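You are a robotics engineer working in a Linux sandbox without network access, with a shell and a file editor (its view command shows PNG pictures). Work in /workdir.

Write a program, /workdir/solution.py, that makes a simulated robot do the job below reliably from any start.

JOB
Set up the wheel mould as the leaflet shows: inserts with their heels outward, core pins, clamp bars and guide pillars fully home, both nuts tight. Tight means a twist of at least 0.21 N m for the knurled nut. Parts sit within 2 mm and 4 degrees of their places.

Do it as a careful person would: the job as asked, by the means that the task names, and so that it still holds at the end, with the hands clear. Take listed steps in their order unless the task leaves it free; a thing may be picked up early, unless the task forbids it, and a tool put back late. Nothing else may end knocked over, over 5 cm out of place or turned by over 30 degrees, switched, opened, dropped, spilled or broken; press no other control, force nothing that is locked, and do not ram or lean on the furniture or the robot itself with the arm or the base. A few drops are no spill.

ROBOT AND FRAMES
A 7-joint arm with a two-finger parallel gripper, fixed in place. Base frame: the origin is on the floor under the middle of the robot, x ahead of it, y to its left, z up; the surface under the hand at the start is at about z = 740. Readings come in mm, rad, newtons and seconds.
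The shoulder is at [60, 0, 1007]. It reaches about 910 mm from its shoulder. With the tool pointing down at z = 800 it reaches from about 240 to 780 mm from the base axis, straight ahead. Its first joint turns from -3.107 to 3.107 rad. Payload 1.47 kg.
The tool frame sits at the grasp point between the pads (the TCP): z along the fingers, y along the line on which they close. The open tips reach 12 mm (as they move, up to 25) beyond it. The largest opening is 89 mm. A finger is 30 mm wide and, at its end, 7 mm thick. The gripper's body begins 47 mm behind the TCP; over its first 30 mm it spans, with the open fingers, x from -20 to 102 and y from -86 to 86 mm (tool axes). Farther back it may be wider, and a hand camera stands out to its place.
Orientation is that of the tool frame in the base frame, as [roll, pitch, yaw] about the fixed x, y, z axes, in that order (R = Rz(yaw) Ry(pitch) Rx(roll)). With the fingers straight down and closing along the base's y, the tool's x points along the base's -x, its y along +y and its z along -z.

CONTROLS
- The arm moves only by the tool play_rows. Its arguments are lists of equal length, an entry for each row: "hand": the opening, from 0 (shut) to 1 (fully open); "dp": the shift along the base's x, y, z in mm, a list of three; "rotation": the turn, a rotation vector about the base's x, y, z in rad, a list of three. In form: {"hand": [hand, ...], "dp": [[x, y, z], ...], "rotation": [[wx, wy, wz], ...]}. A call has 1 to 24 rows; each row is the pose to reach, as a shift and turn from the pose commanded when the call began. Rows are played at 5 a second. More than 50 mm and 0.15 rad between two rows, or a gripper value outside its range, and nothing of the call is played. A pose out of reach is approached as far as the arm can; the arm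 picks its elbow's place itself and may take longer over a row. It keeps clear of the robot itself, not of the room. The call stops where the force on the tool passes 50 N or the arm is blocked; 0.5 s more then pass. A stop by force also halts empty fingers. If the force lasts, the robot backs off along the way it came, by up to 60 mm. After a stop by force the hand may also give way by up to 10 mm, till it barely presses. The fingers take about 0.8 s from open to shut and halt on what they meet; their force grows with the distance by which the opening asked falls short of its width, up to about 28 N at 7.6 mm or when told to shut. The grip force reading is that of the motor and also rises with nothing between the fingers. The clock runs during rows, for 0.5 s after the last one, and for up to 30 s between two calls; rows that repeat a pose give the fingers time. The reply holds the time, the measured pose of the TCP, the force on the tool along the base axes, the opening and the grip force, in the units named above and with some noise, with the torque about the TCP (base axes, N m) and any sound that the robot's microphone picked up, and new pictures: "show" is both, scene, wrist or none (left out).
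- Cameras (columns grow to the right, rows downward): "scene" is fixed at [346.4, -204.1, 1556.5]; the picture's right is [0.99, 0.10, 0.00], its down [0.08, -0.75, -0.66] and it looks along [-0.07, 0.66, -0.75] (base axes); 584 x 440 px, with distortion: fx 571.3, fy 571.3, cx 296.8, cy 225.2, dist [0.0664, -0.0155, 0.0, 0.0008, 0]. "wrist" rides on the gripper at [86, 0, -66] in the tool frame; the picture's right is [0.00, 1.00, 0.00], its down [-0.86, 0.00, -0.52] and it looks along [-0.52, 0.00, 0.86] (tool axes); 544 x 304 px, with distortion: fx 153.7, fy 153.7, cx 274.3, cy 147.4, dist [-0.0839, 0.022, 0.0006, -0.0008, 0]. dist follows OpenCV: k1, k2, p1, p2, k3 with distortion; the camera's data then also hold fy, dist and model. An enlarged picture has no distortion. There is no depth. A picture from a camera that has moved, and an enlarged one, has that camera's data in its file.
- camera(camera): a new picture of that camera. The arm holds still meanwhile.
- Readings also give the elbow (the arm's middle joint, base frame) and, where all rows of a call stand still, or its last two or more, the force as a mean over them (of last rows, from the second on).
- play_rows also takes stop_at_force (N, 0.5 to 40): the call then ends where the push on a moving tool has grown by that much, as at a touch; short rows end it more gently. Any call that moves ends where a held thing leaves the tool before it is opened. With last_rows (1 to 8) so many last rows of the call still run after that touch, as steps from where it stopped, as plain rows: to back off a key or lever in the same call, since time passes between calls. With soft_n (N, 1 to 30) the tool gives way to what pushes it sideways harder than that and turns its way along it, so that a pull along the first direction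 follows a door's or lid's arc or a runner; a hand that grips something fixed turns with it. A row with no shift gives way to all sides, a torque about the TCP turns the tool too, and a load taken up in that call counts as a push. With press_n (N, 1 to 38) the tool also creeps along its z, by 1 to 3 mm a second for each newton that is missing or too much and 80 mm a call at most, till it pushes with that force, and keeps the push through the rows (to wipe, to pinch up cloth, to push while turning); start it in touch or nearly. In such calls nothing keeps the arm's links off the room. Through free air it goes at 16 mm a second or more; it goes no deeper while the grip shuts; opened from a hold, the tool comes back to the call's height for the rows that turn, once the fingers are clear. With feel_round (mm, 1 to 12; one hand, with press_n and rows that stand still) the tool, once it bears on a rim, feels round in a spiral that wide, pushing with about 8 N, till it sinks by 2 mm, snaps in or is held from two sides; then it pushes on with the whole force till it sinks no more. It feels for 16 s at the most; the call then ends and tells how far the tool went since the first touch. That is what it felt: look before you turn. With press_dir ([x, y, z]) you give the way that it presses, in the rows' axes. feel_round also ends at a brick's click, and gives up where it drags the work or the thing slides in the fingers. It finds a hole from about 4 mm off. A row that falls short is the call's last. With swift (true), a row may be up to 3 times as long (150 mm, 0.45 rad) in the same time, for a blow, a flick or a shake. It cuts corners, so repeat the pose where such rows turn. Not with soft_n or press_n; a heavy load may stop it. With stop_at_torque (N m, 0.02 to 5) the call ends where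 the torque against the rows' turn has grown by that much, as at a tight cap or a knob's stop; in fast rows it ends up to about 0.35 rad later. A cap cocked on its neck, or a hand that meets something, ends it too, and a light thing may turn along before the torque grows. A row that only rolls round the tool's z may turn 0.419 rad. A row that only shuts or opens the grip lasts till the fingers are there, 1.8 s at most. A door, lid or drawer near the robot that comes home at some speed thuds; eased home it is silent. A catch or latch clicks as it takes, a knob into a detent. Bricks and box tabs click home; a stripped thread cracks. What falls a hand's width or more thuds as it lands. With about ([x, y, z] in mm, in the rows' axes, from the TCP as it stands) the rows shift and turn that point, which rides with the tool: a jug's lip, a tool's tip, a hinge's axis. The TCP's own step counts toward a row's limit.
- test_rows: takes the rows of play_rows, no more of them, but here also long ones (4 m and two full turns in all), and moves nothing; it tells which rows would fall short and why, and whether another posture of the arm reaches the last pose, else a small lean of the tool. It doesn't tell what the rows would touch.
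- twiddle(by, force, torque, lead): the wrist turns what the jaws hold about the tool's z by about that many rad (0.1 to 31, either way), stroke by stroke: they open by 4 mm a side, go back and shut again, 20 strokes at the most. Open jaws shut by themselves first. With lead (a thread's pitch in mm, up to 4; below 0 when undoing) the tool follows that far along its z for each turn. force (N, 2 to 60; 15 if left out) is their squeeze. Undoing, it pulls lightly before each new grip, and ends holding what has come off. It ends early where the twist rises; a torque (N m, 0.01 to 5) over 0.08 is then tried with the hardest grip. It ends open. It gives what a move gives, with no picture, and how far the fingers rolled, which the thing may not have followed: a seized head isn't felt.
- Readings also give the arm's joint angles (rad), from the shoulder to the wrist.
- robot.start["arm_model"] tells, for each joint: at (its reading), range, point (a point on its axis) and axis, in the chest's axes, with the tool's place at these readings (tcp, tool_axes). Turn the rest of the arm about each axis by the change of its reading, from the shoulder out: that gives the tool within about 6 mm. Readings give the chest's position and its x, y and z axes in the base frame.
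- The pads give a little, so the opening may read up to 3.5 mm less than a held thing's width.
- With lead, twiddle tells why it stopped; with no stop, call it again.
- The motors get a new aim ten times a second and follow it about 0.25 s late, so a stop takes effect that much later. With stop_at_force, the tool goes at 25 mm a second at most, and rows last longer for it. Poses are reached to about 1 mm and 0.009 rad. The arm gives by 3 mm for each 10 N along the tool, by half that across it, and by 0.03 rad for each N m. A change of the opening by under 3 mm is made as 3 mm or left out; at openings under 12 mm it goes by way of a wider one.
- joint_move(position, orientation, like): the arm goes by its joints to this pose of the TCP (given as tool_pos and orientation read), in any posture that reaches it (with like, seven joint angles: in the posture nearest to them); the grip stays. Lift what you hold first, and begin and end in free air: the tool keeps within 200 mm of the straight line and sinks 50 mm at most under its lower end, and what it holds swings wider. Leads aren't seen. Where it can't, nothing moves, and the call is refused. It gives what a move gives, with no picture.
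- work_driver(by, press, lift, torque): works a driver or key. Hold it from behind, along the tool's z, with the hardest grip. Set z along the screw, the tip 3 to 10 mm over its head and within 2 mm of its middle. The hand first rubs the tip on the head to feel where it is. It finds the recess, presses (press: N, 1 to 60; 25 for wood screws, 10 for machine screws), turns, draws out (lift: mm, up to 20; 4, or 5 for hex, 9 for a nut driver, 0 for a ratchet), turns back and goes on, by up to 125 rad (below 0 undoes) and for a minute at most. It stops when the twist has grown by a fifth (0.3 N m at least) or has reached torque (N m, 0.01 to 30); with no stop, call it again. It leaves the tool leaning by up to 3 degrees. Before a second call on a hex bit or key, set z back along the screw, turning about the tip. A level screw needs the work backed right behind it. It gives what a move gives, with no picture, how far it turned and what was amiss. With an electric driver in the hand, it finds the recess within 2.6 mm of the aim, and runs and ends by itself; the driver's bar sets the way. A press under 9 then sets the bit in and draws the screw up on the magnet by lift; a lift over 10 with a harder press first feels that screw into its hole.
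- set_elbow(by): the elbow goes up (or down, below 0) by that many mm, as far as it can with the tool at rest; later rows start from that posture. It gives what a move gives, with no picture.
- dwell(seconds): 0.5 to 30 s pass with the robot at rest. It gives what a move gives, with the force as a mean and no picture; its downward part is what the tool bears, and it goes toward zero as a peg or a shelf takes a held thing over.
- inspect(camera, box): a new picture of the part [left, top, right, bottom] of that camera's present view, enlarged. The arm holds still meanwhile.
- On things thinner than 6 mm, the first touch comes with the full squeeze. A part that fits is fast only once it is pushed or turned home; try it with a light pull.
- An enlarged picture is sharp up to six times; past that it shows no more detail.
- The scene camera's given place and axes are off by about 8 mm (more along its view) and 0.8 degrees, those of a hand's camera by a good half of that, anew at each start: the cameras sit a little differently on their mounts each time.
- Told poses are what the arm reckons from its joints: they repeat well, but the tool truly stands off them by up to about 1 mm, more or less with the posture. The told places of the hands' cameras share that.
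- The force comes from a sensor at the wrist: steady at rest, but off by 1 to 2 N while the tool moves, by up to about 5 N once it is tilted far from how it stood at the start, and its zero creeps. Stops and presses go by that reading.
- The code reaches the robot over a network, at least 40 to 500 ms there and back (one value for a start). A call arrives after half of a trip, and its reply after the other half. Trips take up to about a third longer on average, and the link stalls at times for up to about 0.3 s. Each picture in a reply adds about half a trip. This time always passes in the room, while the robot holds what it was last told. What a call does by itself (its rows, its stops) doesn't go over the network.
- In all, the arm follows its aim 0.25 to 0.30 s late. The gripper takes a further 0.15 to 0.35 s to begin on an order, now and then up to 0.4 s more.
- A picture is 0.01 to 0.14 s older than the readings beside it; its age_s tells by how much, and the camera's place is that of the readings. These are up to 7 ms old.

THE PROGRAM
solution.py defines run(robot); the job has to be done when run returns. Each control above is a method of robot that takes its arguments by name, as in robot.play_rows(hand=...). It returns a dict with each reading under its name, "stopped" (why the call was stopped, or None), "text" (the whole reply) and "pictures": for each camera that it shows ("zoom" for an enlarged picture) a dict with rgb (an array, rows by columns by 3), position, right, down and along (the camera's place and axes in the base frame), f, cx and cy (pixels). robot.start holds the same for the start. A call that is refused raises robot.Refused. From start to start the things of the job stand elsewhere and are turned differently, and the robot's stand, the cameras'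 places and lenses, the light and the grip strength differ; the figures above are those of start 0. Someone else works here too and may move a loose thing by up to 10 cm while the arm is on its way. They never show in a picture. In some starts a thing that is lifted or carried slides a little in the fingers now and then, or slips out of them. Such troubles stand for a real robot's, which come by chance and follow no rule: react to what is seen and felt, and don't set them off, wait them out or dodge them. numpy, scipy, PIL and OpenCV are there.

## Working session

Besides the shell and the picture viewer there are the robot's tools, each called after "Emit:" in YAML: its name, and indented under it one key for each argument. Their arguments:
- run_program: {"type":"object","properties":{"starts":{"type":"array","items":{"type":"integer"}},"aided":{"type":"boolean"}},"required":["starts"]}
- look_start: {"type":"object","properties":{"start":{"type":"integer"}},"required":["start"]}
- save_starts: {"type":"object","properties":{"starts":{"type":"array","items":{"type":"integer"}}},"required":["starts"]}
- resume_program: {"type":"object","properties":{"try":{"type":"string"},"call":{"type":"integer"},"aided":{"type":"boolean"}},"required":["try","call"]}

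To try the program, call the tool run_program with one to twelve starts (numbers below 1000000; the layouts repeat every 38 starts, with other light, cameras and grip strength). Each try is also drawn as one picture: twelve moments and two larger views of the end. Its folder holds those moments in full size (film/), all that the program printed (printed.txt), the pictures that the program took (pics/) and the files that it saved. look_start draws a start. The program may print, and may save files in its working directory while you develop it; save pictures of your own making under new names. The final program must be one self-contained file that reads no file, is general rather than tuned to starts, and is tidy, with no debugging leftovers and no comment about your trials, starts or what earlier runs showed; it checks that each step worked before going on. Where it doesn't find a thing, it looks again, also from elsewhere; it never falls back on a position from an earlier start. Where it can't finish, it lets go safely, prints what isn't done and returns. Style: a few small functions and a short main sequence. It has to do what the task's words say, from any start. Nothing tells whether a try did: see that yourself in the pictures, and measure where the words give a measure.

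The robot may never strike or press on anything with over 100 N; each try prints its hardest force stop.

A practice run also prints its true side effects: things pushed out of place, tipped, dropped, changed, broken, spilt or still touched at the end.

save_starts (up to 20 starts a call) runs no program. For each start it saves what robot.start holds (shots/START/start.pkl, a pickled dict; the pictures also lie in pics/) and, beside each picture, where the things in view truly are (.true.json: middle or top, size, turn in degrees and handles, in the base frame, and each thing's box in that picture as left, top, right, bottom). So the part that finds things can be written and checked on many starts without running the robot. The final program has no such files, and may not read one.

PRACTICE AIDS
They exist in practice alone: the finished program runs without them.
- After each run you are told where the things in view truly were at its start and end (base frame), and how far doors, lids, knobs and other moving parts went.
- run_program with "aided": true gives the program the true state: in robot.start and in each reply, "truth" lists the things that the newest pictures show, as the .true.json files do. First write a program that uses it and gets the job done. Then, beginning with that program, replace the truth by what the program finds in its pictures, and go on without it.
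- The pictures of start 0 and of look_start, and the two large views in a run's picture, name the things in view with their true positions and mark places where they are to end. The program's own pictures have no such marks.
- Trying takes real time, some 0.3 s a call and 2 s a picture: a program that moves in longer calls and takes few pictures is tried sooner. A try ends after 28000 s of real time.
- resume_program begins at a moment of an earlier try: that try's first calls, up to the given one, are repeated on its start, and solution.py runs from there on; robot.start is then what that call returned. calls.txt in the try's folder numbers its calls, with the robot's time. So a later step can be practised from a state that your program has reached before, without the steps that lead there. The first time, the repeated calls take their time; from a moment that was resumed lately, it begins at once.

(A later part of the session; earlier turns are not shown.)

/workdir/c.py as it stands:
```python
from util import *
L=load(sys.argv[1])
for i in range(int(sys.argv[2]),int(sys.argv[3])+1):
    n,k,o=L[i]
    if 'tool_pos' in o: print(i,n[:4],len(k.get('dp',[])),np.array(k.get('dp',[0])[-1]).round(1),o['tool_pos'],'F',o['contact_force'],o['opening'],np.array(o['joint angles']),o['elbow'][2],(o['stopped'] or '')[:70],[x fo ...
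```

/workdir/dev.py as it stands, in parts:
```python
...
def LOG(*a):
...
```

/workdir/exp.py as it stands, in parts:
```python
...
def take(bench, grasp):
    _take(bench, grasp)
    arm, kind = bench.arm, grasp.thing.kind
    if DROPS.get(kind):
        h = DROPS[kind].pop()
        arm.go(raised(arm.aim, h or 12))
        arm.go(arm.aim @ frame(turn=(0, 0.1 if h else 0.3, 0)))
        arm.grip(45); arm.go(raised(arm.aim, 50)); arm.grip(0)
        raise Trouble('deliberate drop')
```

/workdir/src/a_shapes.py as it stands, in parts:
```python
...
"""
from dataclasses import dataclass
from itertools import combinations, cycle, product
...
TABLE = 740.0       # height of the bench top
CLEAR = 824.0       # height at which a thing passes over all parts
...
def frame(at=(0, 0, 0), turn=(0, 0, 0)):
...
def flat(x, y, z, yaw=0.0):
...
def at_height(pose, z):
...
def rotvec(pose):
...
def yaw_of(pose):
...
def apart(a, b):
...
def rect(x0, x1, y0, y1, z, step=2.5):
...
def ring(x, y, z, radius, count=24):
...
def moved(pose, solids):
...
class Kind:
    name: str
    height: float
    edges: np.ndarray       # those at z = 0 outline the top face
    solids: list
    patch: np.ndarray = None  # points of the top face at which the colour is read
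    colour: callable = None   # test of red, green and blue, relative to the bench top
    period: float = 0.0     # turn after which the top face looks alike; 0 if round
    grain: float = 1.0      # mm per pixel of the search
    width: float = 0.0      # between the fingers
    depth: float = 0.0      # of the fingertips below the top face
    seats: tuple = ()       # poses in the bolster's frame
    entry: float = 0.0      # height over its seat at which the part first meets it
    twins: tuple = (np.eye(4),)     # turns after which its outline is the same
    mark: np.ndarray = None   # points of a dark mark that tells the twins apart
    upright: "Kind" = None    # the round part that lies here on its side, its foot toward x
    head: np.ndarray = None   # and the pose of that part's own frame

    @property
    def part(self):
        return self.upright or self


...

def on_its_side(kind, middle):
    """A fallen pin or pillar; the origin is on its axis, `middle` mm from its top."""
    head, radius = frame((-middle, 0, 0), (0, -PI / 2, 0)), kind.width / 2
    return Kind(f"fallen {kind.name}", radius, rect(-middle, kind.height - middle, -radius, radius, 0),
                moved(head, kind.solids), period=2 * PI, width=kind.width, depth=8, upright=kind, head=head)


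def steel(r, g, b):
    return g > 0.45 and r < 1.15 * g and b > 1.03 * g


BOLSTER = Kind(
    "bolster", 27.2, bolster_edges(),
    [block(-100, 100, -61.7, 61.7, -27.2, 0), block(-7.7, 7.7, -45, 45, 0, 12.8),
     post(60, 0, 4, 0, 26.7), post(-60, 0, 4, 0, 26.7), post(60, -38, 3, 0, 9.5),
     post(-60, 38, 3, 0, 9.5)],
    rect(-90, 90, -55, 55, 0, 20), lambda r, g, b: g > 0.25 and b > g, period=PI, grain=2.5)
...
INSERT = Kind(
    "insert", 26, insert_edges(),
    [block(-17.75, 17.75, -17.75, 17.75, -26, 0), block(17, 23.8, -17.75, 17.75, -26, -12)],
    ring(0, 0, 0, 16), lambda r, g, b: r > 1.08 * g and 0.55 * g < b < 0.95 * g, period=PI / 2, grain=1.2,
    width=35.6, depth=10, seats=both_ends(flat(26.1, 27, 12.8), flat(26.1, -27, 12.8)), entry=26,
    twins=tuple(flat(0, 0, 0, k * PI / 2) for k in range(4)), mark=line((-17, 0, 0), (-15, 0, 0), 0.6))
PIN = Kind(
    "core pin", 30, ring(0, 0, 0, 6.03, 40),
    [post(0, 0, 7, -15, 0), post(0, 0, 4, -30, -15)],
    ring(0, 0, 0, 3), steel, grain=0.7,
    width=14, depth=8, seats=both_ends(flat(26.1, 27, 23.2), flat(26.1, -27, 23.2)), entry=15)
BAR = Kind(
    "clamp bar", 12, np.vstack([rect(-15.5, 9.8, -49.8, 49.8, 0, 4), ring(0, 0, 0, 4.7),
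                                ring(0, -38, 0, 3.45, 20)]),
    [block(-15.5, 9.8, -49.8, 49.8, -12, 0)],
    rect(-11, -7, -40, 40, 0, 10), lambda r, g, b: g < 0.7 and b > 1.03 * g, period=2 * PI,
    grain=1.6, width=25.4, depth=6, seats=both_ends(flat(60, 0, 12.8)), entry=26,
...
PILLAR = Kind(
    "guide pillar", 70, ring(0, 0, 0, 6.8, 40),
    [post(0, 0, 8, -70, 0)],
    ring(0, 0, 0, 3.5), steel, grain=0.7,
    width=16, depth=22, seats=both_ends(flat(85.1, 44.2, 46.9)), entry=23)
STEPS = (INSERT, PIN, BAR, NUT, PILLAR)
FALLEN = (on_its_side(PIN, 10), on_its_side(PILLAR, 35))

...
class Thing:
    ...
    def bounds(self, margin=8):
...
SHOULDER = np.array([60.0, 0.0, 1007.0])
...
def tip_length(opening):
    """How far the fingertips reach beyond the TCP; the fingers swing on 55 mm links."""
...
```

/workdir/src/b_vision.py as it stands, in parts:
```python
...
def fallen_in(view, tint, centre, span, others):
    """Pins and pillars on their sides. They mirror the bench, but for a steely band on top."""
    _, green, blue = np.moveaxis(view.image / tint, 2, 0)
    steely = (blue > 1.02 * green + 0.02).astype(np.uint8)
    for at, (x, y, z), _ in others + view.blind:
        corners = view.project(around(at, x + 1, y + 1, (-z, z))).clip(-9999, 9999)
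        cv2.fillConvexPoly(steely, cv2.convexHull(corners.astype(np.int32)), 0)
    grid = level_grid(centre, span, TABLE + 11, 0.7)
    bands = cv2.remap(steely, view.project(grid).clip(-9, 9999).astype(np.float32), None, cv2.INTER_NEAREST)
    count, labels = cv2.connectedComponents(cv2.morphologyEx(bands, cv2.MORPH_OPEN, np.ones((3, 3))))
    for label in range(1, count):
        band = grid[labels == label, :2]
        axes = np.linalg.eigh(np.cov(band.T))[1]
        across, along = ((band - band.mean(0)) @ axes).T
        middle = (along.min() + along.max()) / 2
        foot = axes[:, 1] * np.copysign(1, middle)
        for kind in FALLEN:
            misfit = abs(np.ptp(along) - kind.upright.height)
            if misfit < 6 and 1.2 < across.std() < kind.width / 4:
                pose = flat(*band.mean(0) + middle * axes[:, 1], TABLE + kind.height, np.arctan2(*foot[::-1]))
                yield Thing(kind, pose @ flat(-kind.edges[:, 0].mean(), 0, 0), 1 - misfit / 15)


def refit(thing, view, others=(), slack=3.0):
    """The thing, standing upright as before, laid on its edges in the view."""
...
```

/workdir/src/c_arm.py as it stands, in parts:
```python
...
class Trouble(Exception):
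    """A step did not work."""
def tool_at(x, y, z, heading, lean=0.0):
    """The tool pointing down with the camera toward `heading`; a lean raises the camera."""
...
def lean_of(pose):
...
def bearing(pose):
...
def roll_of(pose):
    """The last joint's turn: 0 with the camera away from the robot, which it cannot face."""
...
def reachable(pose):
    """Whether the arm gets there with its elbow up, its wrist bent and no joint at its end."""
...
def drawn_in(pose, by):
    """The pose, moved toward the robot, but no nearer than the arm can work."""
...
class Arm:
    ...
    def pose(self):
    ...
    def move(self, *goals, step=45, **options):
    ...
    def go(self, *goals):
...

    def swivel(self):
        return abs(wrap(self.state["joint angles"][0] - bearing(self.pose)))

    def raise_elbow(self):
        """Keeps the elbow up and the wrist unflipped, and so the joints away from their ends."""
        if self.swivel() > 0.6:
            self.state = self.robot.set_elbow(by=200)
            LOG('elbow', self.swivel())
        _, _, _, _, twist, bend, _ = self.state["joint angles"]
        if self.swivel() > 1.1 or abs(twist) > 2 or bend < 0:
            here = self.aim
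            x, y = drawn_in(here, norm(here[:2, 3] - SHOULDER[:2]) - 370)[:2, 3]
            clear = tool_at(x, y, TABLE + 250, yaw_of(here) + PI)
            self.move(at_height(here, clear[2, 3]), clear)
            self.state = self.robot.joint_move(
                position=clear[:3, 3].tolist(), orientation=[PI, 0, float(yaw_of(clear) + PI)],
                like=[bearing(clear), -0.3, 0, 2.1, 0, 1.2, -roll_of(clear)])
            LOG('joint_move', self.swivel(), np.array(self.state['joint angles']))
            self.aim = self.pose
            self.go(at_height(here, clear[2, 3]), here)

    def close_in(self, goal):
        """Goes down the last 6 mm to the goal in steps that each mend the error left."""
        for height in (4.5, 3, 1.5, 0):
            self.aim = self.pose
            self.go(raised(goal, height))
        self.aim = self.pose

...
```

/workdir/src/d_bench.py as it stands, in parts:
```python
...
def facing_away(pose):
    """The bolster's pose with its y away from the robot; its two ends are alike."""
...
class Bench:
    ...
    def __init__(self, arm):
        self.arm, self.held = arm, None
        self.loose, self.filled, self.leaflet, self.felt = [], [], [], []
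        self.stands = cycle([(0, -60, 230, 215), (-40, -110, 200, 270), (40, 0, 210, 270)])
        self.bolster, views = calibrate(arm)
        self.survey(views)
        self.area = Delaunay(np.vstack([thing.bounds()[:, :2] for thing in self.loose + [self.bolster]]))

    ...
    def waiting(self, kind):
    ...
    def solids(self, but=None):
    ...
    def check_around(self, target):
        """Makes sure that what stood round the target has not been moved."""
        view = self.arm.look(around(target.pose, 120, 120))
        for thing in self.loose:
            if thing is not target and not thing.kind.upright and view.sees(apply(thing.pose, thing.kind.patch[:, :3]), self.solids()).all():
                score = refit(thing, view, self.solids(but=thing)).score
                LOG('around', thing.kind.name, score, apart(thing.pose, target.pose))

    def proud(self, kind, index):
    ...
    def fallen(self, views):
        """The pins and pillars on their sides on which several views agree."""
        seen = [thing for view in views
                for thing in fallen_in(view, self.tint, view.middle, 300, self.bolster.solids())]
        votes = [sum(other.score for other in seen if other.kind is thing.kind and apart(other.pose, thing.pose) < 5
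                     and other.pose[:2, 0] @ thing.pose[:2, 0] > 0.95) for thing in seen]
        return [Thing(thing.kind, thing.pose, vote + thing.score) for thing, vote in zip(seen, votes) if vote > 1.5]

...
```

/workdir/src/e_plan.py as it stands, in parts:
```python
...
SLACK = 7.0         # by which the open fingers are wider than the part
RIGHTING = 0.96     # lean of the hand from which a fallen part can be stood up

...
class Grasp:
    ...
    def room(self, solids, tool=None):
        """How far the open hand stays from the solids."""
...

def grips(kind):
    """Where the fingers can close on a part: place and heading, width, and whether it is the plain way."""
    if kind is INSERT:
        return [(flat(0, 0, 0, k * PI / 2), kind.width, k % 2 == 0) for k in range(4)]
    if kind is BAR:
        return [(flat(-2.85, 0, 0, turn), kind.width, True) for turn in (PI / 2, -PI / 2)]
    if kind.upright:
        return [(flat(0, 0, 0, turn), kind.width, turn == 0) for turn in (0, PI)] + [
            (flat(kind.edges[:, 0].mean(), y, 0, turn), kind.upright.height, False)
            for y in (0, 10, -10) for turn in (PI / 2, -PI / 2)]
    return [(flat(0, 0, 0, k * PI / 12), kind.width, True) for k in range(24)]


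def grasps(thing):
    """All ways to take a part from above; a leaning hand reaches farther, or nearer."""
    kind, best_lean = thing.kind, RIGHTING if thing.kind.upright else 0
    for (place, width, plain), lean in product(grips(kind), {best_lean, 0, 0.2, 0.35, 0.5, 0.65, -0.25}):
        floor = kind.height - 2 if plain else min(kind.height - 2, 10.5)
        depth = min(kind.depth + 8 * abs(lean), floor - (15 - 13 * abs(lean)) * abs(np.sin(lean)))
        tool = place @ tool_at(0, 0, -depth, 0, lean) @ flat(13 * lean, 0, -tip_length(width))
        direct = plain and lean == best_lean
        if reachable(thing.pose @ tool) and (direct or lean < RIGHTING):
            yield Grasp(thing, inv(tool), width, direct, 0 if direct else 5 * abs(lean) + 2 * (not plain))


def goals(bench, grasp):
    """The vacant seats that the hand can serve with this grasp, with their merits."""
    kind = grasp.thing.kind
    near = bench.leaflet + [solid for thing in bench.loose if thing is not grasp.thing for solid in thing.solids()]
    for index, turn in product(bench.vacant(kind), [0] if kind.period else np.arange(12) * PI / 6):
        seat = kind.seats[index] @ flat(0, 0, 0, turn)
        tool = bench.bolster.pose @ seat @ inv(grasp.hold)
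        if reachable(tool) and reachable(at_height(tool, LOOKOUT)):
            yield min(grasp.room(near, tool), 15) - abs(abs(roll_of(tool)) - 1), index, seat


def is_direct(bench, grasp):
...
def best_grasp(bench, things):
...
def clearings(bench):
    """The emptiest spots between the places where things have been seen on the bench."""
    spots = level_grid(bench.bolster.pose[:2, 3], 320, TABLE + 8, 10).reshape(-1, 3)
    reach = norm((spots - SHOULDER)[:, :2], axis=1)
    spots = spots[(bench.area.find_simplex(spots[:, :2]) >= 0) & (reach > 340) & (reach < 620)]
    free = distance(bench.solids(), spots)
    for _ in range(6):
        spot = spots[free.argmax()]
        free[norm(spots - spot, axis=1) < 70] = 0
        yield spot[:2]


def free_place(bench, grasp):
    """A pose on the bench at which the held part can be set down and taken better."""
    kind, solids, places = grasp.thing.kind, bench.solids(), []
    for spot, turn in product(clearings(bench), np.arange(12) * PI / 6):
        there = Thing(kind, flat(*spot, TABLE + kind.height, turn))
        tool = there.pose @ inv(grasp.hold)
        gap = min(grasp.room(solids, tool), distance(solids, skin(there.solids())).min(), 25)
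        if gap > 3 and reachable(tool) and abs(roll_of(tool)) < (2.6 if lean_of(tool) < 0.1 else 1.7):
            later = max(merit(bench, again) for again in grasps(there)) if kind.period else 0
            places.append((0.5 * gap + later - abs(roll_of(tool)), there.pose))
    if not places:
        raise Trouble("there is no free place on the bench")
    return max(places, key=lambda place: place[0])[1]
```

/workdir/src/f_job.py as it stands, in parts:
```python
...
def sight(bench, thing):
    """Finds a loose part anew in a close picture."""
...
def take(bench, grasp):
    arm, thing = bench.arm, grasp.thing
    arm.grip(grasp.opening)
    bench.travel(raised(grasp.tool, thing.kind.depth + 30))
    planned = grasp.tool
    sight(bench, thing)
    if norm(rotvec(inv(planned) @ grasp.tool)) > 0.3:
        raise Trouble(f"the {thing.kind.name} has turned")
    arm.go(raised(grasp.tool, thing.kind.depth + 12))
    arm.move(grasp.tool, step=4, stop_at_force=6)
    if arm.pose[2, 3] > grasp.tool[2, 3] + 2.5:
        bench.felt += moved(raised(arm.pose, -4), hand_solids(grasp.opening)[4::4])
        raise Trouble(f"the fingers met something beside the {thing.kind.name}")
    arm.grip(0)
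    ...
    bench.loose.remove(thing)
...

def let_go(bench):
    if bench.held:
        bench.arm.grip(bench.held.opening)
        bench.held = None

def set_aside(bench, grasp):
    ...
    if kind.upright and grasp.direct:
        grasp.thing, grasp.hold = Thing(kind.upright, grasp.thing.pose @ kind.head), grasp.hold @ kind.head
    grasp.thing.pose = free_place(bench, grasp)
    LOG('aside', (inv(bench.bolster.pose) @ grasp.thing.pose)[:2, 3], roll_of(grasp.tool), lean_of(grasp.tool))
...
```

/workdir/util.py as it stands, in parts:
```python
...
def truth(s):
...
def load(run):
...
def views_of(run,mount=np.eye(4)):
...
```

Emit:
run_program:
  starts: [12,16,17,18]

```text
start 12: the program ran to its end; ended at 1656 s after 810 calls; force stops 0; side effects: none; picture: runs/015_start12/film.png
truly, at the start (base frame, mm): cavity insert middle [77.0, 597.0, 753.0], turned 12.0 degrees; core pin middle [470.0, 250.0, 755.0], turned 30.0 degrees; cavity insert middle [174.0, 692.0, 753.0], turned 62.0 degrees; core pin middle [432.0, 418.0, 755.0], turned -120.0 degrees; cavity insert middle [157.0, 552.0, 753.0], turned -133.0 degrees; core pin middle [324.0, 296.0, 755.0], turned -161.0 degrees; cavity insert middle [128.0, 757.0, 753.0], turned 4.0 degrees; core pin middle [255.0, 298.0, 755.0], turned -158.0 degrees; clamp bar middle [185.0, 338.0, 746.0], turned 163.0 degrees; guide pillar middle [138.0, 380.0, 775.0], turned -31.0 degrees; clamp bar middle [297.0, 190.0, 746.0], turned -111.0 degrees; guide pillar middle [15.0, 576.0, 775.0], turned -41.0 degrees; knurled nut middle [390.0, 153.0, 747.0], turned -93.0 degrees; knurled nut middle [540.0, 426.0, 747.0], turned 164.0 degrees; core pin holder middle [456.0, 336.0, 750.0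], turned -45.0 degrees; mould bolster middle [288.0, 458.0, 767.0], turned -45.0 degrees
truly, at the end (base frame, mm): cavity insert middle [243.0, 454.0, 767.0], turned 135.0 degrees; core pin middle [245.0, 452.0, 775.0], turned 11.0 degrees; cavity insert middle [322.0, 452.0, 767.0], turned -45.0 degrees; core pin middle [321.0, 454.0, 775.0], turned -164.0 degrees; cavity insert middle [284.0, 413.0, 767.0], turned -45.0 degrees; core pin middle [282.0, 416.0, 775.0], turned -86.0 degrees; cavity insert middle [281.0, 492.0, 767.0], turned 135.0 degrees; core pin middle [283.0, 490.0, 775.0], turned 157.0 degrees; clamp bar middle [242.0, 493.0, 774.0], turned 135.0 degrees; guide pillar middle [375.0, 142.0, 748.0], turned -90.0 degrees; clamp bar middle [324.0, 412.0, 774.0], turned -45.0 degrees; guide pillar middle [192.0, 482.0, 779.0], turned -116.0 degrees; knurled nut middle [240.0, 495.0, 787.0], turned -131.0 degrees; knurled nut middle [325.0, 410.0, 787.0], turned 107.0 degrees; shipping label middle [-22.0, 834.0, 815.0], turned -45.0 degrees; mould bolster middle [288.0, 458.0, 767.0], turned -45.0 degrees
Stopped, as no way was found to fit the guide pillar. Not fitted: 0 x insert, 0 x core pin, 0 x clamp bar, 0 x knurled nut, 1 x guide pillar.
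real 935 calls 811

start 16: the program ran to its end; ended at 1165 s after 535 calls; force stops 0; side effects: md core0 on the floor; picture: runs/015_start16/film.png
truly, at the start (base frame, mm): cavity insert middle [106.0, 447.0, 753.0], turned 100.0 degrees; core pin middle [418.0, 577.0, 755.0], turned -83.0 degrees; cavity insert middle [235.0, 365.0, 753.0], turned -161.0 degrees; core pin middle [319.0, 322.0, 755.0], turned -94.0 degrees; cavity insert middle [193.0, 587.0, 753.0], turned -179.0 degrees; core pin middle [501.0, 330.0, 755.0], turned -104.0 degrees; cavity insert middle [335.0, 632.0, 753.0], turned 110.0 degrees; core pin middle [445.0, 159.0, 755.0], turned 98.0 degrees; clamp bar middle [72.0, 532.0, 746.0], turned -51.0 degrees; guide pillar middle [224.0, 517.0, 775.0], turned -44.0 degrees; clamp bar middle [531.0, 177.0, 746.0], turned 103.0 degrees; guide pillar middle [175.0, 401.0, 775.0], turned -6.0 degrees; knurled nut middle [295.0, 255.0, 747.0], turned 126.0 degrees; knurled nut middle [607.0, 377.0, 747.0], turned 91.0 degrees; mould bolster middle [394.0, 422.0, 767.0], turned -45.0 degrees; core pin holder middle [562.0, 301.0, 750.0], turned -45.0 degrees
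truly, at the end (base frame, mm): cavity insert middle [349.0, 418.0, 767.0], turned 135.0 degrees; cavity insert middle [390.0, 378.0, 767.0], turned -45.0 degrees; core pin middle [287.0, 291.0, 755.0], turned 11.0 degrees; cavity insert middle [428.0, 416.0, 767.0], turned -45.0 degrees; core pin middle [390.0, 455.0, 775.0], turned -59.0 degrees; cavity insert middle [388.0, 457.0, 767.0], turned 135.0 degrees; core pin middle [352.0, 417.0, 775.0], turned 82.0 degrees; clamp bar middle [72.0, 532.0, 746.0], turned -51.0 degrees; guide pillar middle [224.0, 517.0, 775.0], turned -44.0 degrees; clamp bar middle [531.0, 177.0, 746.0], turned 103.0 degrees; guide pillar middle [175.0, 401.0, 775.0], turned -6.0 degrees; knurled nut middle [295.0, 255.0, 747.0], turned 126.0 degrees; knurled nut middle [607.0, 377.0, 747.0], turned 91.0 degrees; mould bolster middle [394.0, 423.0, 767.0], turned -45.0 degrees; core pin holder middle [562.0, 301.0, 750.0], turned -45.0 degrees; mould leaflet middle [657.0, 551.0, 873.0], turned -52.0 degrees
Stopped, as the core pin is not where it was. Not fitted: 0 x insert, 2 x core pin, 2 x clamp bar, 2 x knurled nut, 2 x guide pillar.
real 744 calls 535

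start 17: the program ran to its end; ended at 988 s after 541 calls; force stops 0; side effects: none; picture: runs/015_start17/film.png
truly, at the start (base frame, mm): cavity insert middle [19.0, 628.0, 753.0], turned -61.0 degrees; core pin middle [291.0, 722.0, 755.0], turned 61.0 degrees; cavity insert middle [206.0, 707.0, 753.0], turned 67.0 degrees; core pin middle [375.0, 397.0, 755.0], turned -35.0 degrees; cavity insert middle [97.0, 491.0, 753.0], turned -27.0 degrees; core pin middle [321.0, 435.0, 755.0], turned -121.0 degrees; cavity insert middle [160.0, 798.0, 753.0], turned 63.0 degrees; core pin middle [406.0, 382.0, 755.0], turned -126.0 degrees; clamp bar middle [159.0, 581.0, 746.0], turned 134.0 degrees; guide pillar middle [190.0, 553.0, 775.0], turned -29.0 degrees; clamp bar middle [268.0, 380.0, 746.0], turned 157.0 degrees; guide pillar middle [55.0, 703.0, 775.0], turned -34.0 degrees; knurled nut middle [535.0, 377.0, 747.0], turned -55.0 degrees; knurled nut middle [482.0, 342.0, 747.0], turned -89.0 degrees; mould bolster middle [323.0, 564.0, 767.0], turned -45.0 degrees; core pin holder middle [491.0, 442.0, 750.0], turned -45.0 degrees
truly, at the end (base frame, mm): cavity insert middle [319.0, 519.0, 767.0], turned -45.0 degrees; core pin middle [318.0, 596.0, 775.0], turned 16.0 degrees; cavity insert middle [278.0, 560.0, 767.0], turned 135.0 degrees; core pin middle [83.0, 472.0, 747.0], turned 120.0 degrees; cavity insert middle [358.0, 557.0, 767.0], turned -45.0 degrees; core pin middle [317.0, 522.0, 775.0], turned -47.0 degrees; cavity insert middle [316.0, 598.0, 767.0], turned 135.0 degrees; core pin middle [280.0, 558.0, 775.0], turned 135.0 degrees; clamp bar middle [159.0, 581.0, 746.0], turned 134.0 degrees;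 guide pillar middle [190.0, 553.0, 775.0], turned -29.0 degrees; clamp bar middle [268.0, 380.0, 746.0], turned 157.0 degrees; guide pillar middle [55.0, 703.0, 775.0], turned -34.0 degrees; knurled nut middle [535.0, 377.0, 747.0], turned -55.0 degrees; knurled nut middle [482.0, 342.0, 747.0], turned -89.0 degrees; mould bolster middle [323.0, 564.0, 767.0], turned -45.0 degrees; core pin holder middle [491.0, 442.0, 750.0], turned -45.0 degrees
Stopped, as the core pin is not where it was. Not fitted: 0 x insert, 1 x core pin, 2 x clamp bar, 2 x knurled nut, 2 x guide pillar.
real 670 calls 542

start 18: the program ran to its end; ended at 996 s after 491 calls; force stops 0; side effects: none; picture: runs/015_start18/film.png
truly, at the start (base frame, mm): cavity insert middle [226.0, 763.0, 753.0], turned 52.0 degrees; core pin middle [465.0, 296.0, 755.0], turned 118.0 degrees; cavity insert middle [201.0, 560.0, 753.0], turned 17.0 degrees; core pin middle [427.0, 172.0, 755.0], turned -73.0 degrees; cavity insert middle [225.0, 391.0, 753.0], turned -89.0 degrees; core pin middle [393.0, 305.0, 755.0], turned 81.0 degrees; cavity insert middle [99.0, 464.0, 753.0], turned 19.0 degrees; core pin middle [327.0, 273.0, 755.0], turned 128.0 degrees; clamp bar middle [145.0, 636.0, 746.0], turned -50.0 degrees; guide pillar middle [162.0, 408.0, 775.0], turned -7.0 degrees; clamp bar middle [258.0, 326.0, 746.0], turned 121.0 degrees; guide pillar middle [139.0, 571.0, 775.0], turned -50.0 degrees; knurled nut middle [497.0, 221.0, 747.0], turned 66.0 degrees; knurled nut middle [438.0, 240.0, 747.0], turned 83.0 degrees; mould bolster middle [359.0, 458.0, 767.0], turned -45.0 degrees
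truly, at the end (base frame, mm): cavity insert middle [393.0, 451.0, 767.0], turned -45.0 degrees; core pin middle [391.0, 454.0, 775.0], turned -169.0 degrees; cavity insert middle [314.0, 454.0, 767.0], turned 136.0 degrees; core pin middle [49.0, 539.0, 755.0], turned 54.0 degrees; cavity insert middle [354.0, 413.0, 767.0], turned -45.0 degrees; core pin middle [393.0, 305.0, 755.0], turned 81.0 degrees; cavity insert middle [351.0, 492.0, 767.0], turned 135.0 degrees; core pin middle [369.0, 334.0, 755.0], turned 113.0 degrees; guide pillar middle [162.0, 408.0, 775.0], turned -7.0 degrees; clamp bar middle [258.0, 326.0, 746.0], turned 121.0 degrees; guide pillar middle [139.0, 571.0, 775.0], turned -50.0 degrees; knurled nut middle [497.0, 221.0, 747.0], turned 66.0 degrees; knurled nut middle [438.0, 240.0, 747.0], turned 83.0 degrees; mould bolster middle [359.0, 458.0, 767.0], turned -45.0 degrees; mould leaflet middle [568.0, 562.0, 873.0], turned -37.0 degrees; core pin holder middle [527.0, 336.0, 750.0], turned -45.0 degrees
Stopped, as no way was found to fit the core pin. Not fitted: 0 x insert, 3 x core pin, 2 x clamp bar, 2 x knurled nut, 2 x guide pillar.
real 716 calls 492
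```

```bash
cd /workdir && f(){ grep -E "GRASP|TROUB|SOUND|survey|aside|set |sight|follow" runs/$1/log.txt | cut -c1-120 | sed 's/deliberate/delib/'; }; echo 12; f 015_start12 | sed -n '/delib/,$p' | grep -vE "clamp|knurled|follow" | head -40; echo ...;  f 015_start12 | tail -32
```

```text
12
[191] TROUBLE delib drop 0.0
[215] survey 11 ['nut0.95', 'pin0.91', 'pin0.90', 'nut0.89']
[218] sight 0.9 [ 0.49 -1.59] 0.0
[219] GRASP core pin 17.99 True [470.72 252.41] -0.03 0.0 17.24
[223] sight 1.0 [-0.12 -0.07] 0.0
[231] TROUBLE delib drop 0.0
[251] survey 11 ['nut0.94', 'nut0.93', 'pin0.93', 'lar0.90']
[254] sight 0.95 [-0.3  -0.46] 0.0
[255] GRASP core pin 17.99 True [472.54 253.91] -0.03 0.0 15.91
[259] sight 1.0 [-0.03  0.32] 0.0
[281] sight 0.97 [-0.16 -0.26] 0.0
[282] GRASP core pin 17.97 True [254.75 298.19] 0.05 0.0 34.68
[286] sight 1.0 [-0.03 -0.07] 0.0
[308] sight 1.0 [0.82 0.27] 0.0
[309] GRASP core pin 17.97 True [324.52 296.44] -0.06 0.0 17.52
[313] sight 1.0 [-0.31 -0.42] 0.0
[335] sight 0.85 [0.18 0.21] 0.0
[336] GRASP core pin 17.9 True [431.76 418.24] 0.2 0.0 11.49
[340] sight 0.95 [-0.12 -0.22] 0.0
[362] sight 0.97 [-0.08 -0.04] -0.0
[367] sight 1.0 [-0.15 -0.  ] -0.0
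[393] sight 0.85 [-0.28 -0.1 ] 0.0
[394] GRASP guide pillar 17.97 False [138.62 379.5 ] -0.06 0.0 44.01
[397] sight 0.82 [0.14 0.11] 0.0
[405] TROUBLE delib drop 0.0
[428] survey 6 ['der1.00', 'bar0.98', 'nut0.88', 'nut0.88']
[431] sight 0.96 [-0.15  0.3 ] 0.0
[436] sight 0.96 [-0.22 -0.14] 0.0
[458] sight 0.92 [ 0.37 -1.34] 0.0
[463] sight 0.93 [0.11 0.  ] 0.0
[487] survey 5 ['lar4.72', 'der0.99', 'nut0.94', 'nut0.93']
[490] sight 0.93 [ 2.13 -0.94] 0.0
[495] sight 0.99 [-0.18 -0.12] 0.0
[523] sight 0.9 [-0.14 -0.23] 0.0
[528] sight 0.96 [-0.22 -0.12] 0.0
[557] sight 0.96 [ 1.48 -0.61] -3.14
[558] GRASP fallen guide pillar 6.89 False [128.7  361.46] -0.24 0.0 7.01
[562] sight 0.89 [-1.73 -2.57] -3.14
[562] TROUBLE the fallen guide pillar has turned 30.4
[581] survey 3 ['lar2.80', 'lar2.66', 'der1.00']
...
[584] sight 0.96 [-0.02  0.52] 0.01
[585] GRASP fallen guide pillar 4.2 False [127.72 360.27] -0.24 0.0 6.32
[589] sight 0.87 [-0.41 -1.3 ] 0.0
[592] aside [ 282.84 -155.58] -0.43 0.01
[597] set True 0.1
[610] sight 1.0 [0.71 0.08] 3.13
[611] GRASP fallen guide pillar 9.78 False [373.06 142.45] -0.44 0.0 109.3
[617] sight 0.9 [-0.69 -0.49] -3.14
[617] TROUBLE the fallen guide pillar has turned 29.6
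[645] follow 0.83 [-0.9   1.13 -1.  ]
[645] survey 2 ['der1.00', 'lar0.93']
[654] sight 0.93 [-0.15  0.01] 0.0
[655] GRASP guide pillar 17.96 True [ 15.56 575.78] -0.08 0.0 141.6
[658] sight 0.97 [ 0.04 -0.3 ] 0.0
[677] TROUBLE no guide pillar is to be seen 23.2
[700] follow 0.84 [-0.18  0.33 -0.48]
[700] survey 2 ['der0.99', 'lar0.74']
[703] sight 0.0 [0. 0.] 0.0
[703] TROUBLE the guide pillar is not where it was 23.2
[728] follow 0.75 [-0.65 -0.21 -1.62]
[728] survey 2 ['der1.00', 'lar0.70']
[732] sight 0.0 [0. 0.] 0.0
[732] TROUBLE the guide pillar is not where it was 22.9
[753] follow 0.81 [-0.28  0.21 -1.22]
[753] survey 1 ['der1.00']
[756] TROUBLE no guide pillar is to be seen 22.9
[779] follow 0.86 [ 0.04  0.52 -0.5 ]
[779] survey 2 ['der0.99', 'lar0.73']
[782] sight 0.0 [0. 0.] 0.0
[782] TROUBLE the guide pillar is not where it was 22.9
[809] follow 0.75 [-0.64 -0.17 -1.49]
[809] survey 2 ['der1.00', 'lar0.65']
```

```bash
cd /workdir && f(){ grep -E "GRASP|TROUB|SOUND|survey|aside|set |sight" runs/$1/log.txt | cut -c1-100 | sed -n '/delib/,$p' | head -$2; }; for s in 16 17 18; do echo == $s; f 015_start$s 27; done; grep -h around runs/015*/log.txt | awk '{print $(NF-1)}' | sort -n | head -40 | tr '\n' ' '; grep -h around runs/015*/log.txt | wc -l
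```

```text
== 16
[227] TROUBLE deliberate drop 0.0
[247] survey 11 ['bar0.97', 'lar0.96', 'bar0.95', 'nut0.92']
[250] sight 0.96 [0.2  1.56] -0.01
[251] GRASP fallen core pin 2.42 False [438.62 604.33] 1.46 0.0 5.15
[255] sight 0.96 [0.29 0.14] -0.02
[258] aside [ 163.24 -176.22] 0.01 0.0
[263] set True 0.2
[272] TROUBLE it found no way there; nothing moved 30.0
[298] survey 10 ['nut0.89', 'lar0.89', 'nut0.85', 'bar0.83']
[313] sight 1.0 [-0.19 -0.3 ] 0.0
[314] GRASP core pin 17.95 True [319.19 321.61] -0.11 0.0 37.9
[318] sight 1.0 [ 0.16 -0.62] 0.0
[326] TROUBLE deliberate drop 0.0
[346] survey 11 ['nut0.87', 'pin0.86', 'pin0.74', 'pin0.65']
[349] sight 0.95 [ 1.39 -0.61] 0.0
[350] GRASP core pin 17.94 True [444.45 157.86] -0.13 0.0 25.42
[354] sight 1.0 [-0.1  -0.48] 0.0
[376] sight 0.9 [ 1.07 -0.48] 0.0
[377] GRASP core pin 17.29 True [501.13 328.49] -1.43 0.0 11.7
[381] sight 1.0 [-0.38  0.28] 0.0
[403] sight 0.17 [-1.58 -0.93] 0.0
[403] TROUBLE the core pin is not where it was 20.8
[422] survey 9 ['lar0.95', 'nut0.93', 'pin0.84', 'pin0.79']
[425] sight 0.0 [0. 0.] 0.0
[425] TROUBLE the core pin is not where it was 21.2
[447] survey 8 ['lar0.88', 'nut0.85', 'bar0.82', 'pin0.81']
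[456] sight 0.17 [ 1.02 -0.11] 0.0
== 17
[208] TROUBLE deliberate drop 0.0
[235] survey 11 ['der0.91', 'bar0.90', 'nut0.84', 'nut0.72']
[239] sight 0.93 [-0.17  0.38] 0.0
[240] GRASP core pin 17.94 True [374.66 397.22] -0.12 0.0 18.92
[246] sight 1.0 [-0.43 -0.22] 0.0
[254] TROUBLE deliberate drop 0.0
[274] survey 11 ['bar0.88', 'nut0.88', 'nut0.87', 'bar0.85']
[277] sight 0.94 [ 0.3  -0.24] 0.01
[278] GRASP fallen core pin 4.07 False [399.47 410.66] 2.65 0.0 5.4
[282] sight 0.96 [ 0.25 -0.61] 0.01
[285] aside [-106.26 -233.26] -1.01 0.0
[291] set True 0.0
[297] sight 0 [0. 0.] 0.0
[297] TROUBLE the fallen core pin is not where it was 27.6
[316] survey 11 ['bar0.85', 'bar0.84', 'nut0.78', 'nut0.75']
[319] sight 1.0 [-0.16  0.07] 0.0
[320] GRASP core pin 16.07 True [320.87 435.15] -0.25 0.0 8.19
[324] sight 1.0 [-0.44 -0.59] 0.0
[346] sight 0.96 [-1.19  1.5 ] -0.02
[347] GRASP fallen core pin 13.5 False [422.75 370.22] 1.72 0.96 6.35
[351] sight 0.93 [ 0.04 -0.47] 0.0
[354] aside [-106.05 -233.35] 0.03 0.62
[360] set True 12.76
[360] TROUBLE the fallen core pin does not meet the bench where it should 14.0
[360] aside [-169.69 -212.14] 0.48 0.62
[366] set True 0.46
[388] survey 10 ['nut0.87', 'pin0.81', 'nut0.73', 'pin0.70']
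== 18
[193] TROUBLE deliberate drop 0.0
[217] survey 11 ['pin0.92', 'pin0.90', 'lar0.90', 'bar0.82']
[221] sight 0.9 [-0.33  0.04] 0.0
[222] GRASP core pin 17.96 True [426.73 171.55] 0.09 0.0 34.67
[228] sight 1.0 [-0.05  0.22] 0.0
[236] TROUBLE deliberate drop 0.0
[257] survey 11 ['nut0.95', 'nut0.95', 'bar0.91', 'lar0.90']
[261] sight 1.0 [-0.12 -1.79] 0.05
[262] GRASP fallen core pin 1.8 False [444.73 184.28] -1.34 0.0 4.47
[266] sight 0.99 [0.27 0.13] 0.04
[269] aside [-219.48 -190.6 ] 0.01 0.0
[274] set True -0.4
[281] sight 0 [0. 0.] 0.0
[281] TROUBLE the fallen core pin is not where it was 30.4
[300] survey 11 ['bar0.88', 'lar0.88', 'pin0.88', 'pin0.64']
[303] sight 0.45 [-1.44 -1.48] 0.0
[303] TROUBLE the core pin is not where it was 21.1
[326] survey 11 ['pin0.91', 'lar0.86', 'bar0.86', 'pin0.81']
[329] sight 0.42 [-1.24  1.64] 0.0
[329] TROUBLE the core pin is not where it was 20.7
[352] survey 11 ['nut0.95', 'lar0.95', 'bar0.90', 'pin0.64']
[355] sight 0.38 [-0.63 -0.13] 0.0
[355] TROUBLE the core pin is not where it was 20.7
[376] survey 11 ['lar0.89', 'pin0.89', 'bar0.87', 'pin0.62']
[379] sight 0.25 [-1.06  0.93] 0.0
[379] TROUBLE the core pin is not where it was 20.3
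[403] survey 11 ['pin0.93', 'lar0.91', 'bar0.86', 'pin0.79']
0.38 0.38 0.5 0.55 0.57 0.6 0.68 0.7 0.72 0.75 0.75 0.75 0.75 0.76 0.77 0.78 0.78 0.78 0.78 0.79 0.79 0.8 0.8 0.8 0.8 0.8 0.8 0.8 0.8 0.8 0.81 0.81 0.81 0.82 0.82 0.82 0.83 0.84 0.85 0.85 143
```

```bash
cd /workdir && python3 - <<'E'
from util import *
IM=[]
for r,cs in (('015_start17',(277,282,297,346,351)),('015_start18',(261,266,281)),('015_start12',(610,617)),('015_start16',(250,255))):
    IM+=[cv2.resize(v.rgb[...,::-1],(384,214)) for v in views_of(r) if v.call in cs]
cv2.imwrite('v/a.png',np.vstack([np.hstack(IM[i:i+4]) for i in (0,4,8)]))
E
python3 c.py 015_start16 262 275 | cut -c1-170; grep -E "^\[(26[3-9]|27[0-9])\]" runs/015_start16/log.txt | cut -c1-150
```

```text
262 play 3 [  0.2   0.1 -16.1] [368.8, 175.4, 780.7] F [0.3, 0.0, 0.5] 30.4 [ 0.81  0.01 -0.29  2.67  0.01  0.46 -0.01] 1299.0  []
263 play 14 [  0.   0. -22.] [368.9, 175.1, 766.5] F [0.1, -0.3, 1.0] 30.4 [ 0.8   0.07 -0.28  2.67  0.04  0.41 -0.04] 1296.1 stopped in row 9: the force on the tool chan
264 play 3 [0. 0. 0.] [368.8, 175.1, 766.5] F [0.0, -0.4, 0.7] 30.4 [ 0.81  0.07 -0.28  2.67  0.04  0.41 -0.04] 1296.1  []
265 play 2 [0. 0. 0.] [368.8, 175.1, 766.5] F [-0.1, -0.4, 0.4] 44.0 [ 0.81  0.07 -0.28  2.67  0.04  0.41 -0.04] 1296.1  []
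266 play 2 [0. 0. 0.] [368.8, 175.1, 766.5] F [-0.1, -0.4, 0.4] 30.0 [ 0.81  0.07 -0.28  2.67  0.04  0.41 -0.04] 1296.1  []
267 play 5 [ 0.   0.  82.5] [368.7, 175.5, 849.0] F [0.2, 0.0, 0.0] 30.0 [ 0.78 -0.2  -0.27  2.62 -0.08  0.71  0.06] 1304.0  []
268 play 24 [ 16.9 -10.3  51. ] [386.0, 165.6, 900.4] F [0.3, -0.3, 0.0] 30.0 [ 1.73 -0.86 -1.62  2.36  0.06  1.08 -1.88] 1196.0  []
269 play 1 [-0.1 -0.2 -0.2] [385.6, 164.9, 900.3] F [0.3, -0.4, -0.1] 30.0 [ 1.73 -0.86 -1.62  2.37  0.06  1.08 -1.89] 1196.0  []
270 set_ 0 0 [385.7, 165.4, 899.8] F [0.2, -0.1, 0.3] 30.0 [ 2.23 -0.16 -2.21  2.31  0.71  1.34 -2.44] 1290.9  ['out of reach, approached as far as the arm can']
271 play 3 [ 0.   0.  89.9] [385.6, 165.3, 989.5] F [0.4, -0.4, 0.2] 30.0 [ 2.11  0.09 -2.16  2.21  0.82  1.66 -2.4 ] 1301.0  []
272 play 11 [4.4 2.1 0.2] [390.0, 167.4, 990.2] F [0.4, -0.4, 0.3] 30.0 [ 2.58  0.57 -2.28  2.3   0.45  1.27 -2.02] 1271.9  []
273 play 3 [0. 0. 0.] [390.1, 167.4, 990.2] F [0.5, -0.4, 0.1] 30.0 [ 2.58  0.57 -2.28  2.3   0.45  1.27 -2.02] 1271.9  []
274 play 2 [0. 0. 0.] [390.1, 167.5, 990.2] F [0.4, -0.4, 0.5] 88.8 [ 2.58  0.57 -2.28  2.3   0.45  1.27 -2.02] 1271.9  ['heard']
275 set_ 0 0 [389.9, 167.3, 990.0] F [0.1, -0.2, 0.3] 88.8 [ 2.81  0.47 -2.45  2.31  0.31  1.22 -1.9 ] 1287.0  ['out of reach, approached as far as the arm can']
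[263] set True 0.2
[270] elbow 1.76
[272] TROUBLE it found no way there; nothing moved 30.0
[275] elbow 2.34
[278] joint_move 0.21 [ 0.68 -0.36 -0.18  2.32 -0.07  1.17 -1.57]
```

View /workdir/v/a.png

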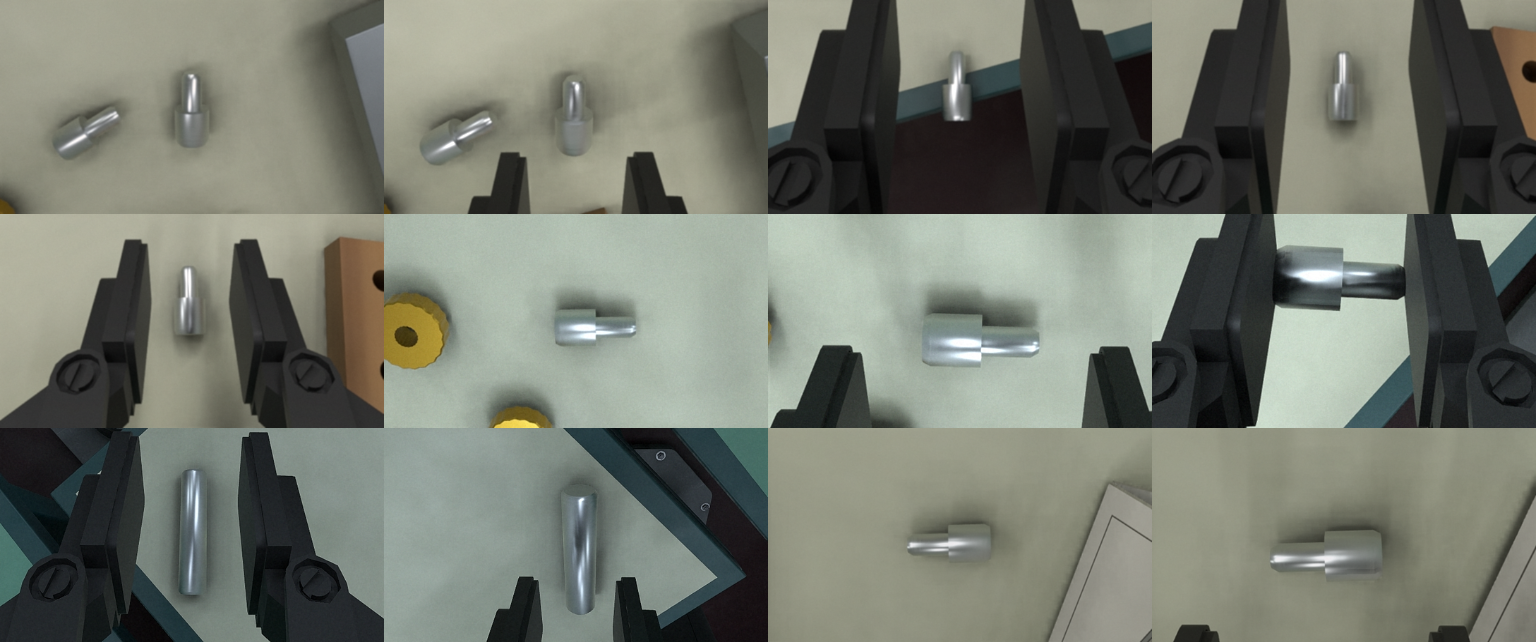

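```bash
cd /workdir && python3 - <<'E'
def sub(f,a,b):
    s=open(f).read(); assert s.count(a)==1,(f,a,s.count(a)); open(f,'w').write(s.replace(a,b))
def cut(f,a,b,new=''):
    s=open(f).read(); i=s.index(a); j=s.index(b,i); open(f,'w').write(s[:i]+new+s[j:])
A,B,C,D,P,J=['src/'+x for x in('a_shapes.py','b_vision.py','c_arm.py','d_bench.py','e_plan.py','f_job.py')]
cut(A,'def on_its_side(','def steel(','''def on_its_side(kind):
    """A fallen pin or pillar; the origin is at its middle, and x points to its foot."""
    half, radius = kind.height / 2, kind.width / 2
    return Kind(f"fallen {kind.name}", radius, rect(-half, half, -radius, radius, 0),
                moved(frame((-half, 0, 0), (0, -PI / 2, 0)), kind.solids),
                period=2 * PI, width=kind.width, depth=8, upright=kind)


''')
sub(A,"(on_its_side(PIN, 10), on_its_side(PILLAR, 35))","(on_its_side(PIN), on_its_side(PILLAR))")
sub(A,'''    upright: "Kind" = None    # the round part that lies here on its side, its foot toward x
    head: np.ndarray = None   # and the pose of that part's own frame
''','''    upright: "Kind" = None    # for a fallen part, what it is when it stands
''')
sub(B,'''                pose = flat(*band.mean(0) + middle * axes[:, 1], TABLE + kind.height, np.arctan2(*foot[::-1]))
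                yield Thing(kind, pose @ flat(-kind.edges[:, 0].mean(), 0, 0), 1 - misfit / 15)
''','''                x, y = band.mean(0) + middle * axes[:, 1]
                yield Thing(kind, flat(x, y, TABLE + kind.height, np.arctan2(foot[1], foot[0])), 1 - misfit / 15)
''')
sub(D,'''                     and other.pose[:2, 0] @ thing.pose[:2, 0] > 0.95) for thing in seen]
        return [Thing(thing.kind, thing.pose, vote + thing.score) for thing, vote in zip(seen, votes) if vote > 1.5]''','''                     and abs(other.pose[:2, 0] @ thing.pose[:2, 0]) > 0.95) for thing in seen]
        return [Thing(thing.kind, thing.pose, vote + thing.score) for thing, vote in zip(seen, votes) if vote > 1.4]''')
sub(D,"Delaunay(np.vstack([thing.bounds()[:, :2] for thing in self.loose + [self.bolster]]))",
 "Delaunay([*self.bolster.bounds()[:, :2], *(thing.pose[:2, 3] for thing in self.loose)])")
sub(D,'''                score = refit(thing, view, self.solids(but=thing)).score
                LOG('around', thing.kind.name, score, apart(thing.pose, target.pose))
''','''                score = refit(thing, view, self.solids(but=thing)).score
                LOG('around', thing.kind.name, score, apart(thing.pose, target.pose))
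''')
cut(C,'    def swivel(self):','    def close_in(','''    def raise_elbow(self):
        """Keeps the elbow up and the wrist unflipped, and so the joints away from their ends."""
        if 0.6 < abs(self.state["joint angles"][2]) < 1.4:
            self.state = self.robot.set_elbow(by=200)
            LOG('elbow', self.state["joint angles"][2])
        _, _, swivel, _, twist, bend, _ = self.state["joint angles"]
        if abs(swivel) > 1.1 or abs(twist) > 2 or bend < 0:
            here = self.aim
            clear = at_height(drawn_in(here, norm(here[:2, 3] - SHOULDER[:2]) - 400), TABLE + 250)
            if not reachable(clear):
                clear = tool_at(*clear[:3, 3], yaw_of(clear) + PI)
            self.move(at_height(here, clear[2, 3]), clear)
            with suppress(self.robot.Refused):
                self.state = self.robot.joint_move(
                    position=clear[:3, 3].tolist(),
                    orientation=Rotation.from_matrix(clear[:3, :3]).as_euler("xyz").tolist(),
                    like=[bearing(clear), -0.3, 0, 2.1, 0, 1.2, -roll_of(clear)])
            LOG('joint_move', swivel, twist, bend, np.array(self.state['joint angles']))
            self.aim = self.pose
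            self.go(at_height(here, clear[2, 3]), here)

''')
sub(A,"from dataclasses","from contextlib import suppress\nfrom dataclasses")
sub(P,"RIGHTING = 0.96     # lean of the hand from which a fallen part can be stood up","RIGHTING = 0.96     # the hand's largest lean at the bench top; the rest of a right angle is its least")
cut(P,'def grips(kind):','def goals(','''def grips(kind):
    """Where the fingers can close on a part: place and heading, width, and the lean that leads straight on."""
    if kind is INSERT:
        return [(flat(0, 0, 0, k * PI / 2), kind.width, None if k % 2 else 0) for k in range(4)]
    if kind is BAR:
        return [(flat(-2.85, 0, 0, turn), kind.width, 0) for turn in (PI / 2, -PI / 2)]
    if not kind.upright:
        return [(flat(0, 0, 0, k * PI / 12), kind.width, 0) for k in range(24)]
    endwise = [(flat(0, y, 0, turn), kind.upright.height, None) for y in (0, 10, -10) for turn in (PI / 2, -PI / 2)]
    if kind.upright is PIN:
        return endwise + [(flat(-5, 0, 0), kind.width, RIGHTING), (flat(-7, 0, 0, PI), kind.width, RIGHTING - PI / 2)]
    return endwise + [(flat(0, 0, 0, turn), kind.width, lean)
                      for turn in (0, PI) for lean in (RIGHTING, RIGHTING - PI / 2)]


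def grasps(thing):
    """All ways to take a part from above; a leaning hand reaches farther, or nearer."""
    kind = thing.kind
    for place, width, straight in grips(kind):
        floor = min(kind.height - 2, 10.5 if straight is None else 99)
        for lean in {straight or 0, 0, 0.2, 0.35, 0.5, 0.65, -0.25}:
            depth = min(kind.depth + 8 * abs(lean), floor - (15 - 13 * abs(lean)) * abs(np.sin(lean)))
            tool = place @ tool_at(0, 0, -depth, 0, lean) @ flat(13 * lean, 0, -tip_length(width))
            cost = 0 if lean == straight else 5 * abs(lean) + 2 * (straight is None)
            if reachable(thing.pose @ tool):
                yield Grasp(thing, inv(tool), width, lean == straight, cost)


''')
sub(P,'''    spots = spots[(bench.area.find_simplex(spots[:, :2]) >= 0) & (reach > 340) & (reach < 620)]
''','''    inland = (bench.area.find_simplex(spots[:, None, :2] + ring(0, 0, 0, 25, 8)[:, :2]) >= 0).all(1)
    spots = spots[inland & (reach > 340) & (reach < 620)]
''')
sub(P,'''def free_place(''','''def stand_up(grasp):
    """Renames the grasp of a fallen part: the end toward the hand is to be its top."""
    kind, way = grasp.thing.kind.upright, np.sign(grasp.hold[2, 0])
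    top = frame((-way * kind.height / 2, 0, 0), (0, -way * PI / 2, 0))
    grasp.thing, grasp.hold = Thing(kind, grasp.thing.pose @ top), grasp.hold @ top


def free_place(''')
sub(J,"        grasp.thing, grasp.hold = Thing(kind.upright, grasp.thing.pose @ kind.head), grasp.hold @ kind.head\n","        stand_up(grasp)\n")
sub(J,'''    let_go(bench)
    bench.loose.append(grasp.thing)
''','''    let_go(bench)
    bench.loose.append(grasp.thing)
    arm.go(at_height(arm.aim, CLEAR + 40))
''')
sub(J,'''    planned = grasp.tool
    sight(bench, thing)
    if norm(rotvec(inv(planned) @ grasp.tool)) > 0.3:
        raise Trouble(f"the {thing.kind.name} has turned")
''','''    if not thing.kind.upright:
        sight(bench, thing)
    if norm(rotvec(inv(arm.aim) @ grasp.tool)) > 0.3:
        raise Trouble(f"the {thing.kind.name} has turned")
''')
E
cat > t3.py <<'E'
from util import *
class FB(Bench):
    def __init__(s,n):
        t=json.load(open(f'shots/{n}/pics/000_scene.true.json'))['things']
        b=[x for x in t if 'bolster' in x['name']][0]
        s.bolster=Thing(BOLSTER,facing_away(flat(*b['centre'][:2],767.2,np.radians(b['yaw']))))
        s.loose=truth(n); s.filled=[]; s.leaflet=[]; s.felt=[]
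        s.area=Delaunay([*s.bolster.bounds()[:,:2],*(t.pose[:2,3] for t in s.loose)])
if __name__=='__main__':
  for n in range(20):
    try: b=FB(n)
    except IndexError: continue
    far=max(b.waiting(INSERT),key=lambda t:norm(t.pose[:2,3]-SHOULDER[:2]))
    g=best_grasp(b,[far]); out=[]
    b.loose.remove(far); t0=time.time()
    far.pose=free_place(b,g); g2=best_grasp(b,[far])
    print(n,round(lean_of(g.tool),2),'spot',(inv(b.bolster.pose)@far.pose)[:2,3].round(),'r',round(norm(far.pose[:2,3]-SHOULDER[:2])),'roll',round(roll_of(g.tool),1),'room',round(g.room(b.solids())),round(g2.room(b.solids())),is_direct(b,g2),round(time.time()-t0,1))
E
python3 t3.py
```

```text
0 0.0 spot [-247.  -92.] r 533 roll 0.0 room 31 31 True 3.8
1 0.0 spot [219.  64.] r 618 roll -0.0 room 39 39 True 3.7
2 0.35 spot [247. -64.] r 529 roll -0.6 room 28 33 True 1.7
3 0.0 spot [-200.   60.] r 549 roll 0.0 room 56 56 True 2.6
4 0.65 spot [ 120. -120.] r 425 roll 1.6 room 24 26 True 1.2
5 0.0 spot [191.   7.] r 509 roll -0.0 room 49 49 True 3.3
8 0.35 spot [212.   0.] r 593 roll -0.1 room 25 38 True 1.9
9 0.2 spot [-163.  -21.] r 567 roll -0.9 room 26 26 True 2.1
10 0.0 spot [190.  10.] r 578 roll 0.0 room 32 32 True 3.5
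11 0.0 spot [ 190. -100.] r 369 roll 0.1 room 35 35 True 3.5
12 0.35 spot [ 85. 113.] r 603 roll 0.1 room 26 15 True 1.8
13 0.35 spot [ 163. -134.] r 354 roll 1.2 room 36 36 True 1.1
15 0.0 spot [212.  28.] r 572 roll -0.1 room 48 48 True 3.1
16 0.0 spot [170. -71.] r 476 roll -0.0 room 36 36 True 3.1
17 0.5 spot [ -14. -156.] r 486 roll 1.4 room 33 25 True 1.1
18 0.35 spot [-148.   21.] r 615 roll 0.9 room 19 17 True 1.2
19 0.0 spot [ -49. -120.] r 382 roll 0.5 room 24 24 True 3.1
```

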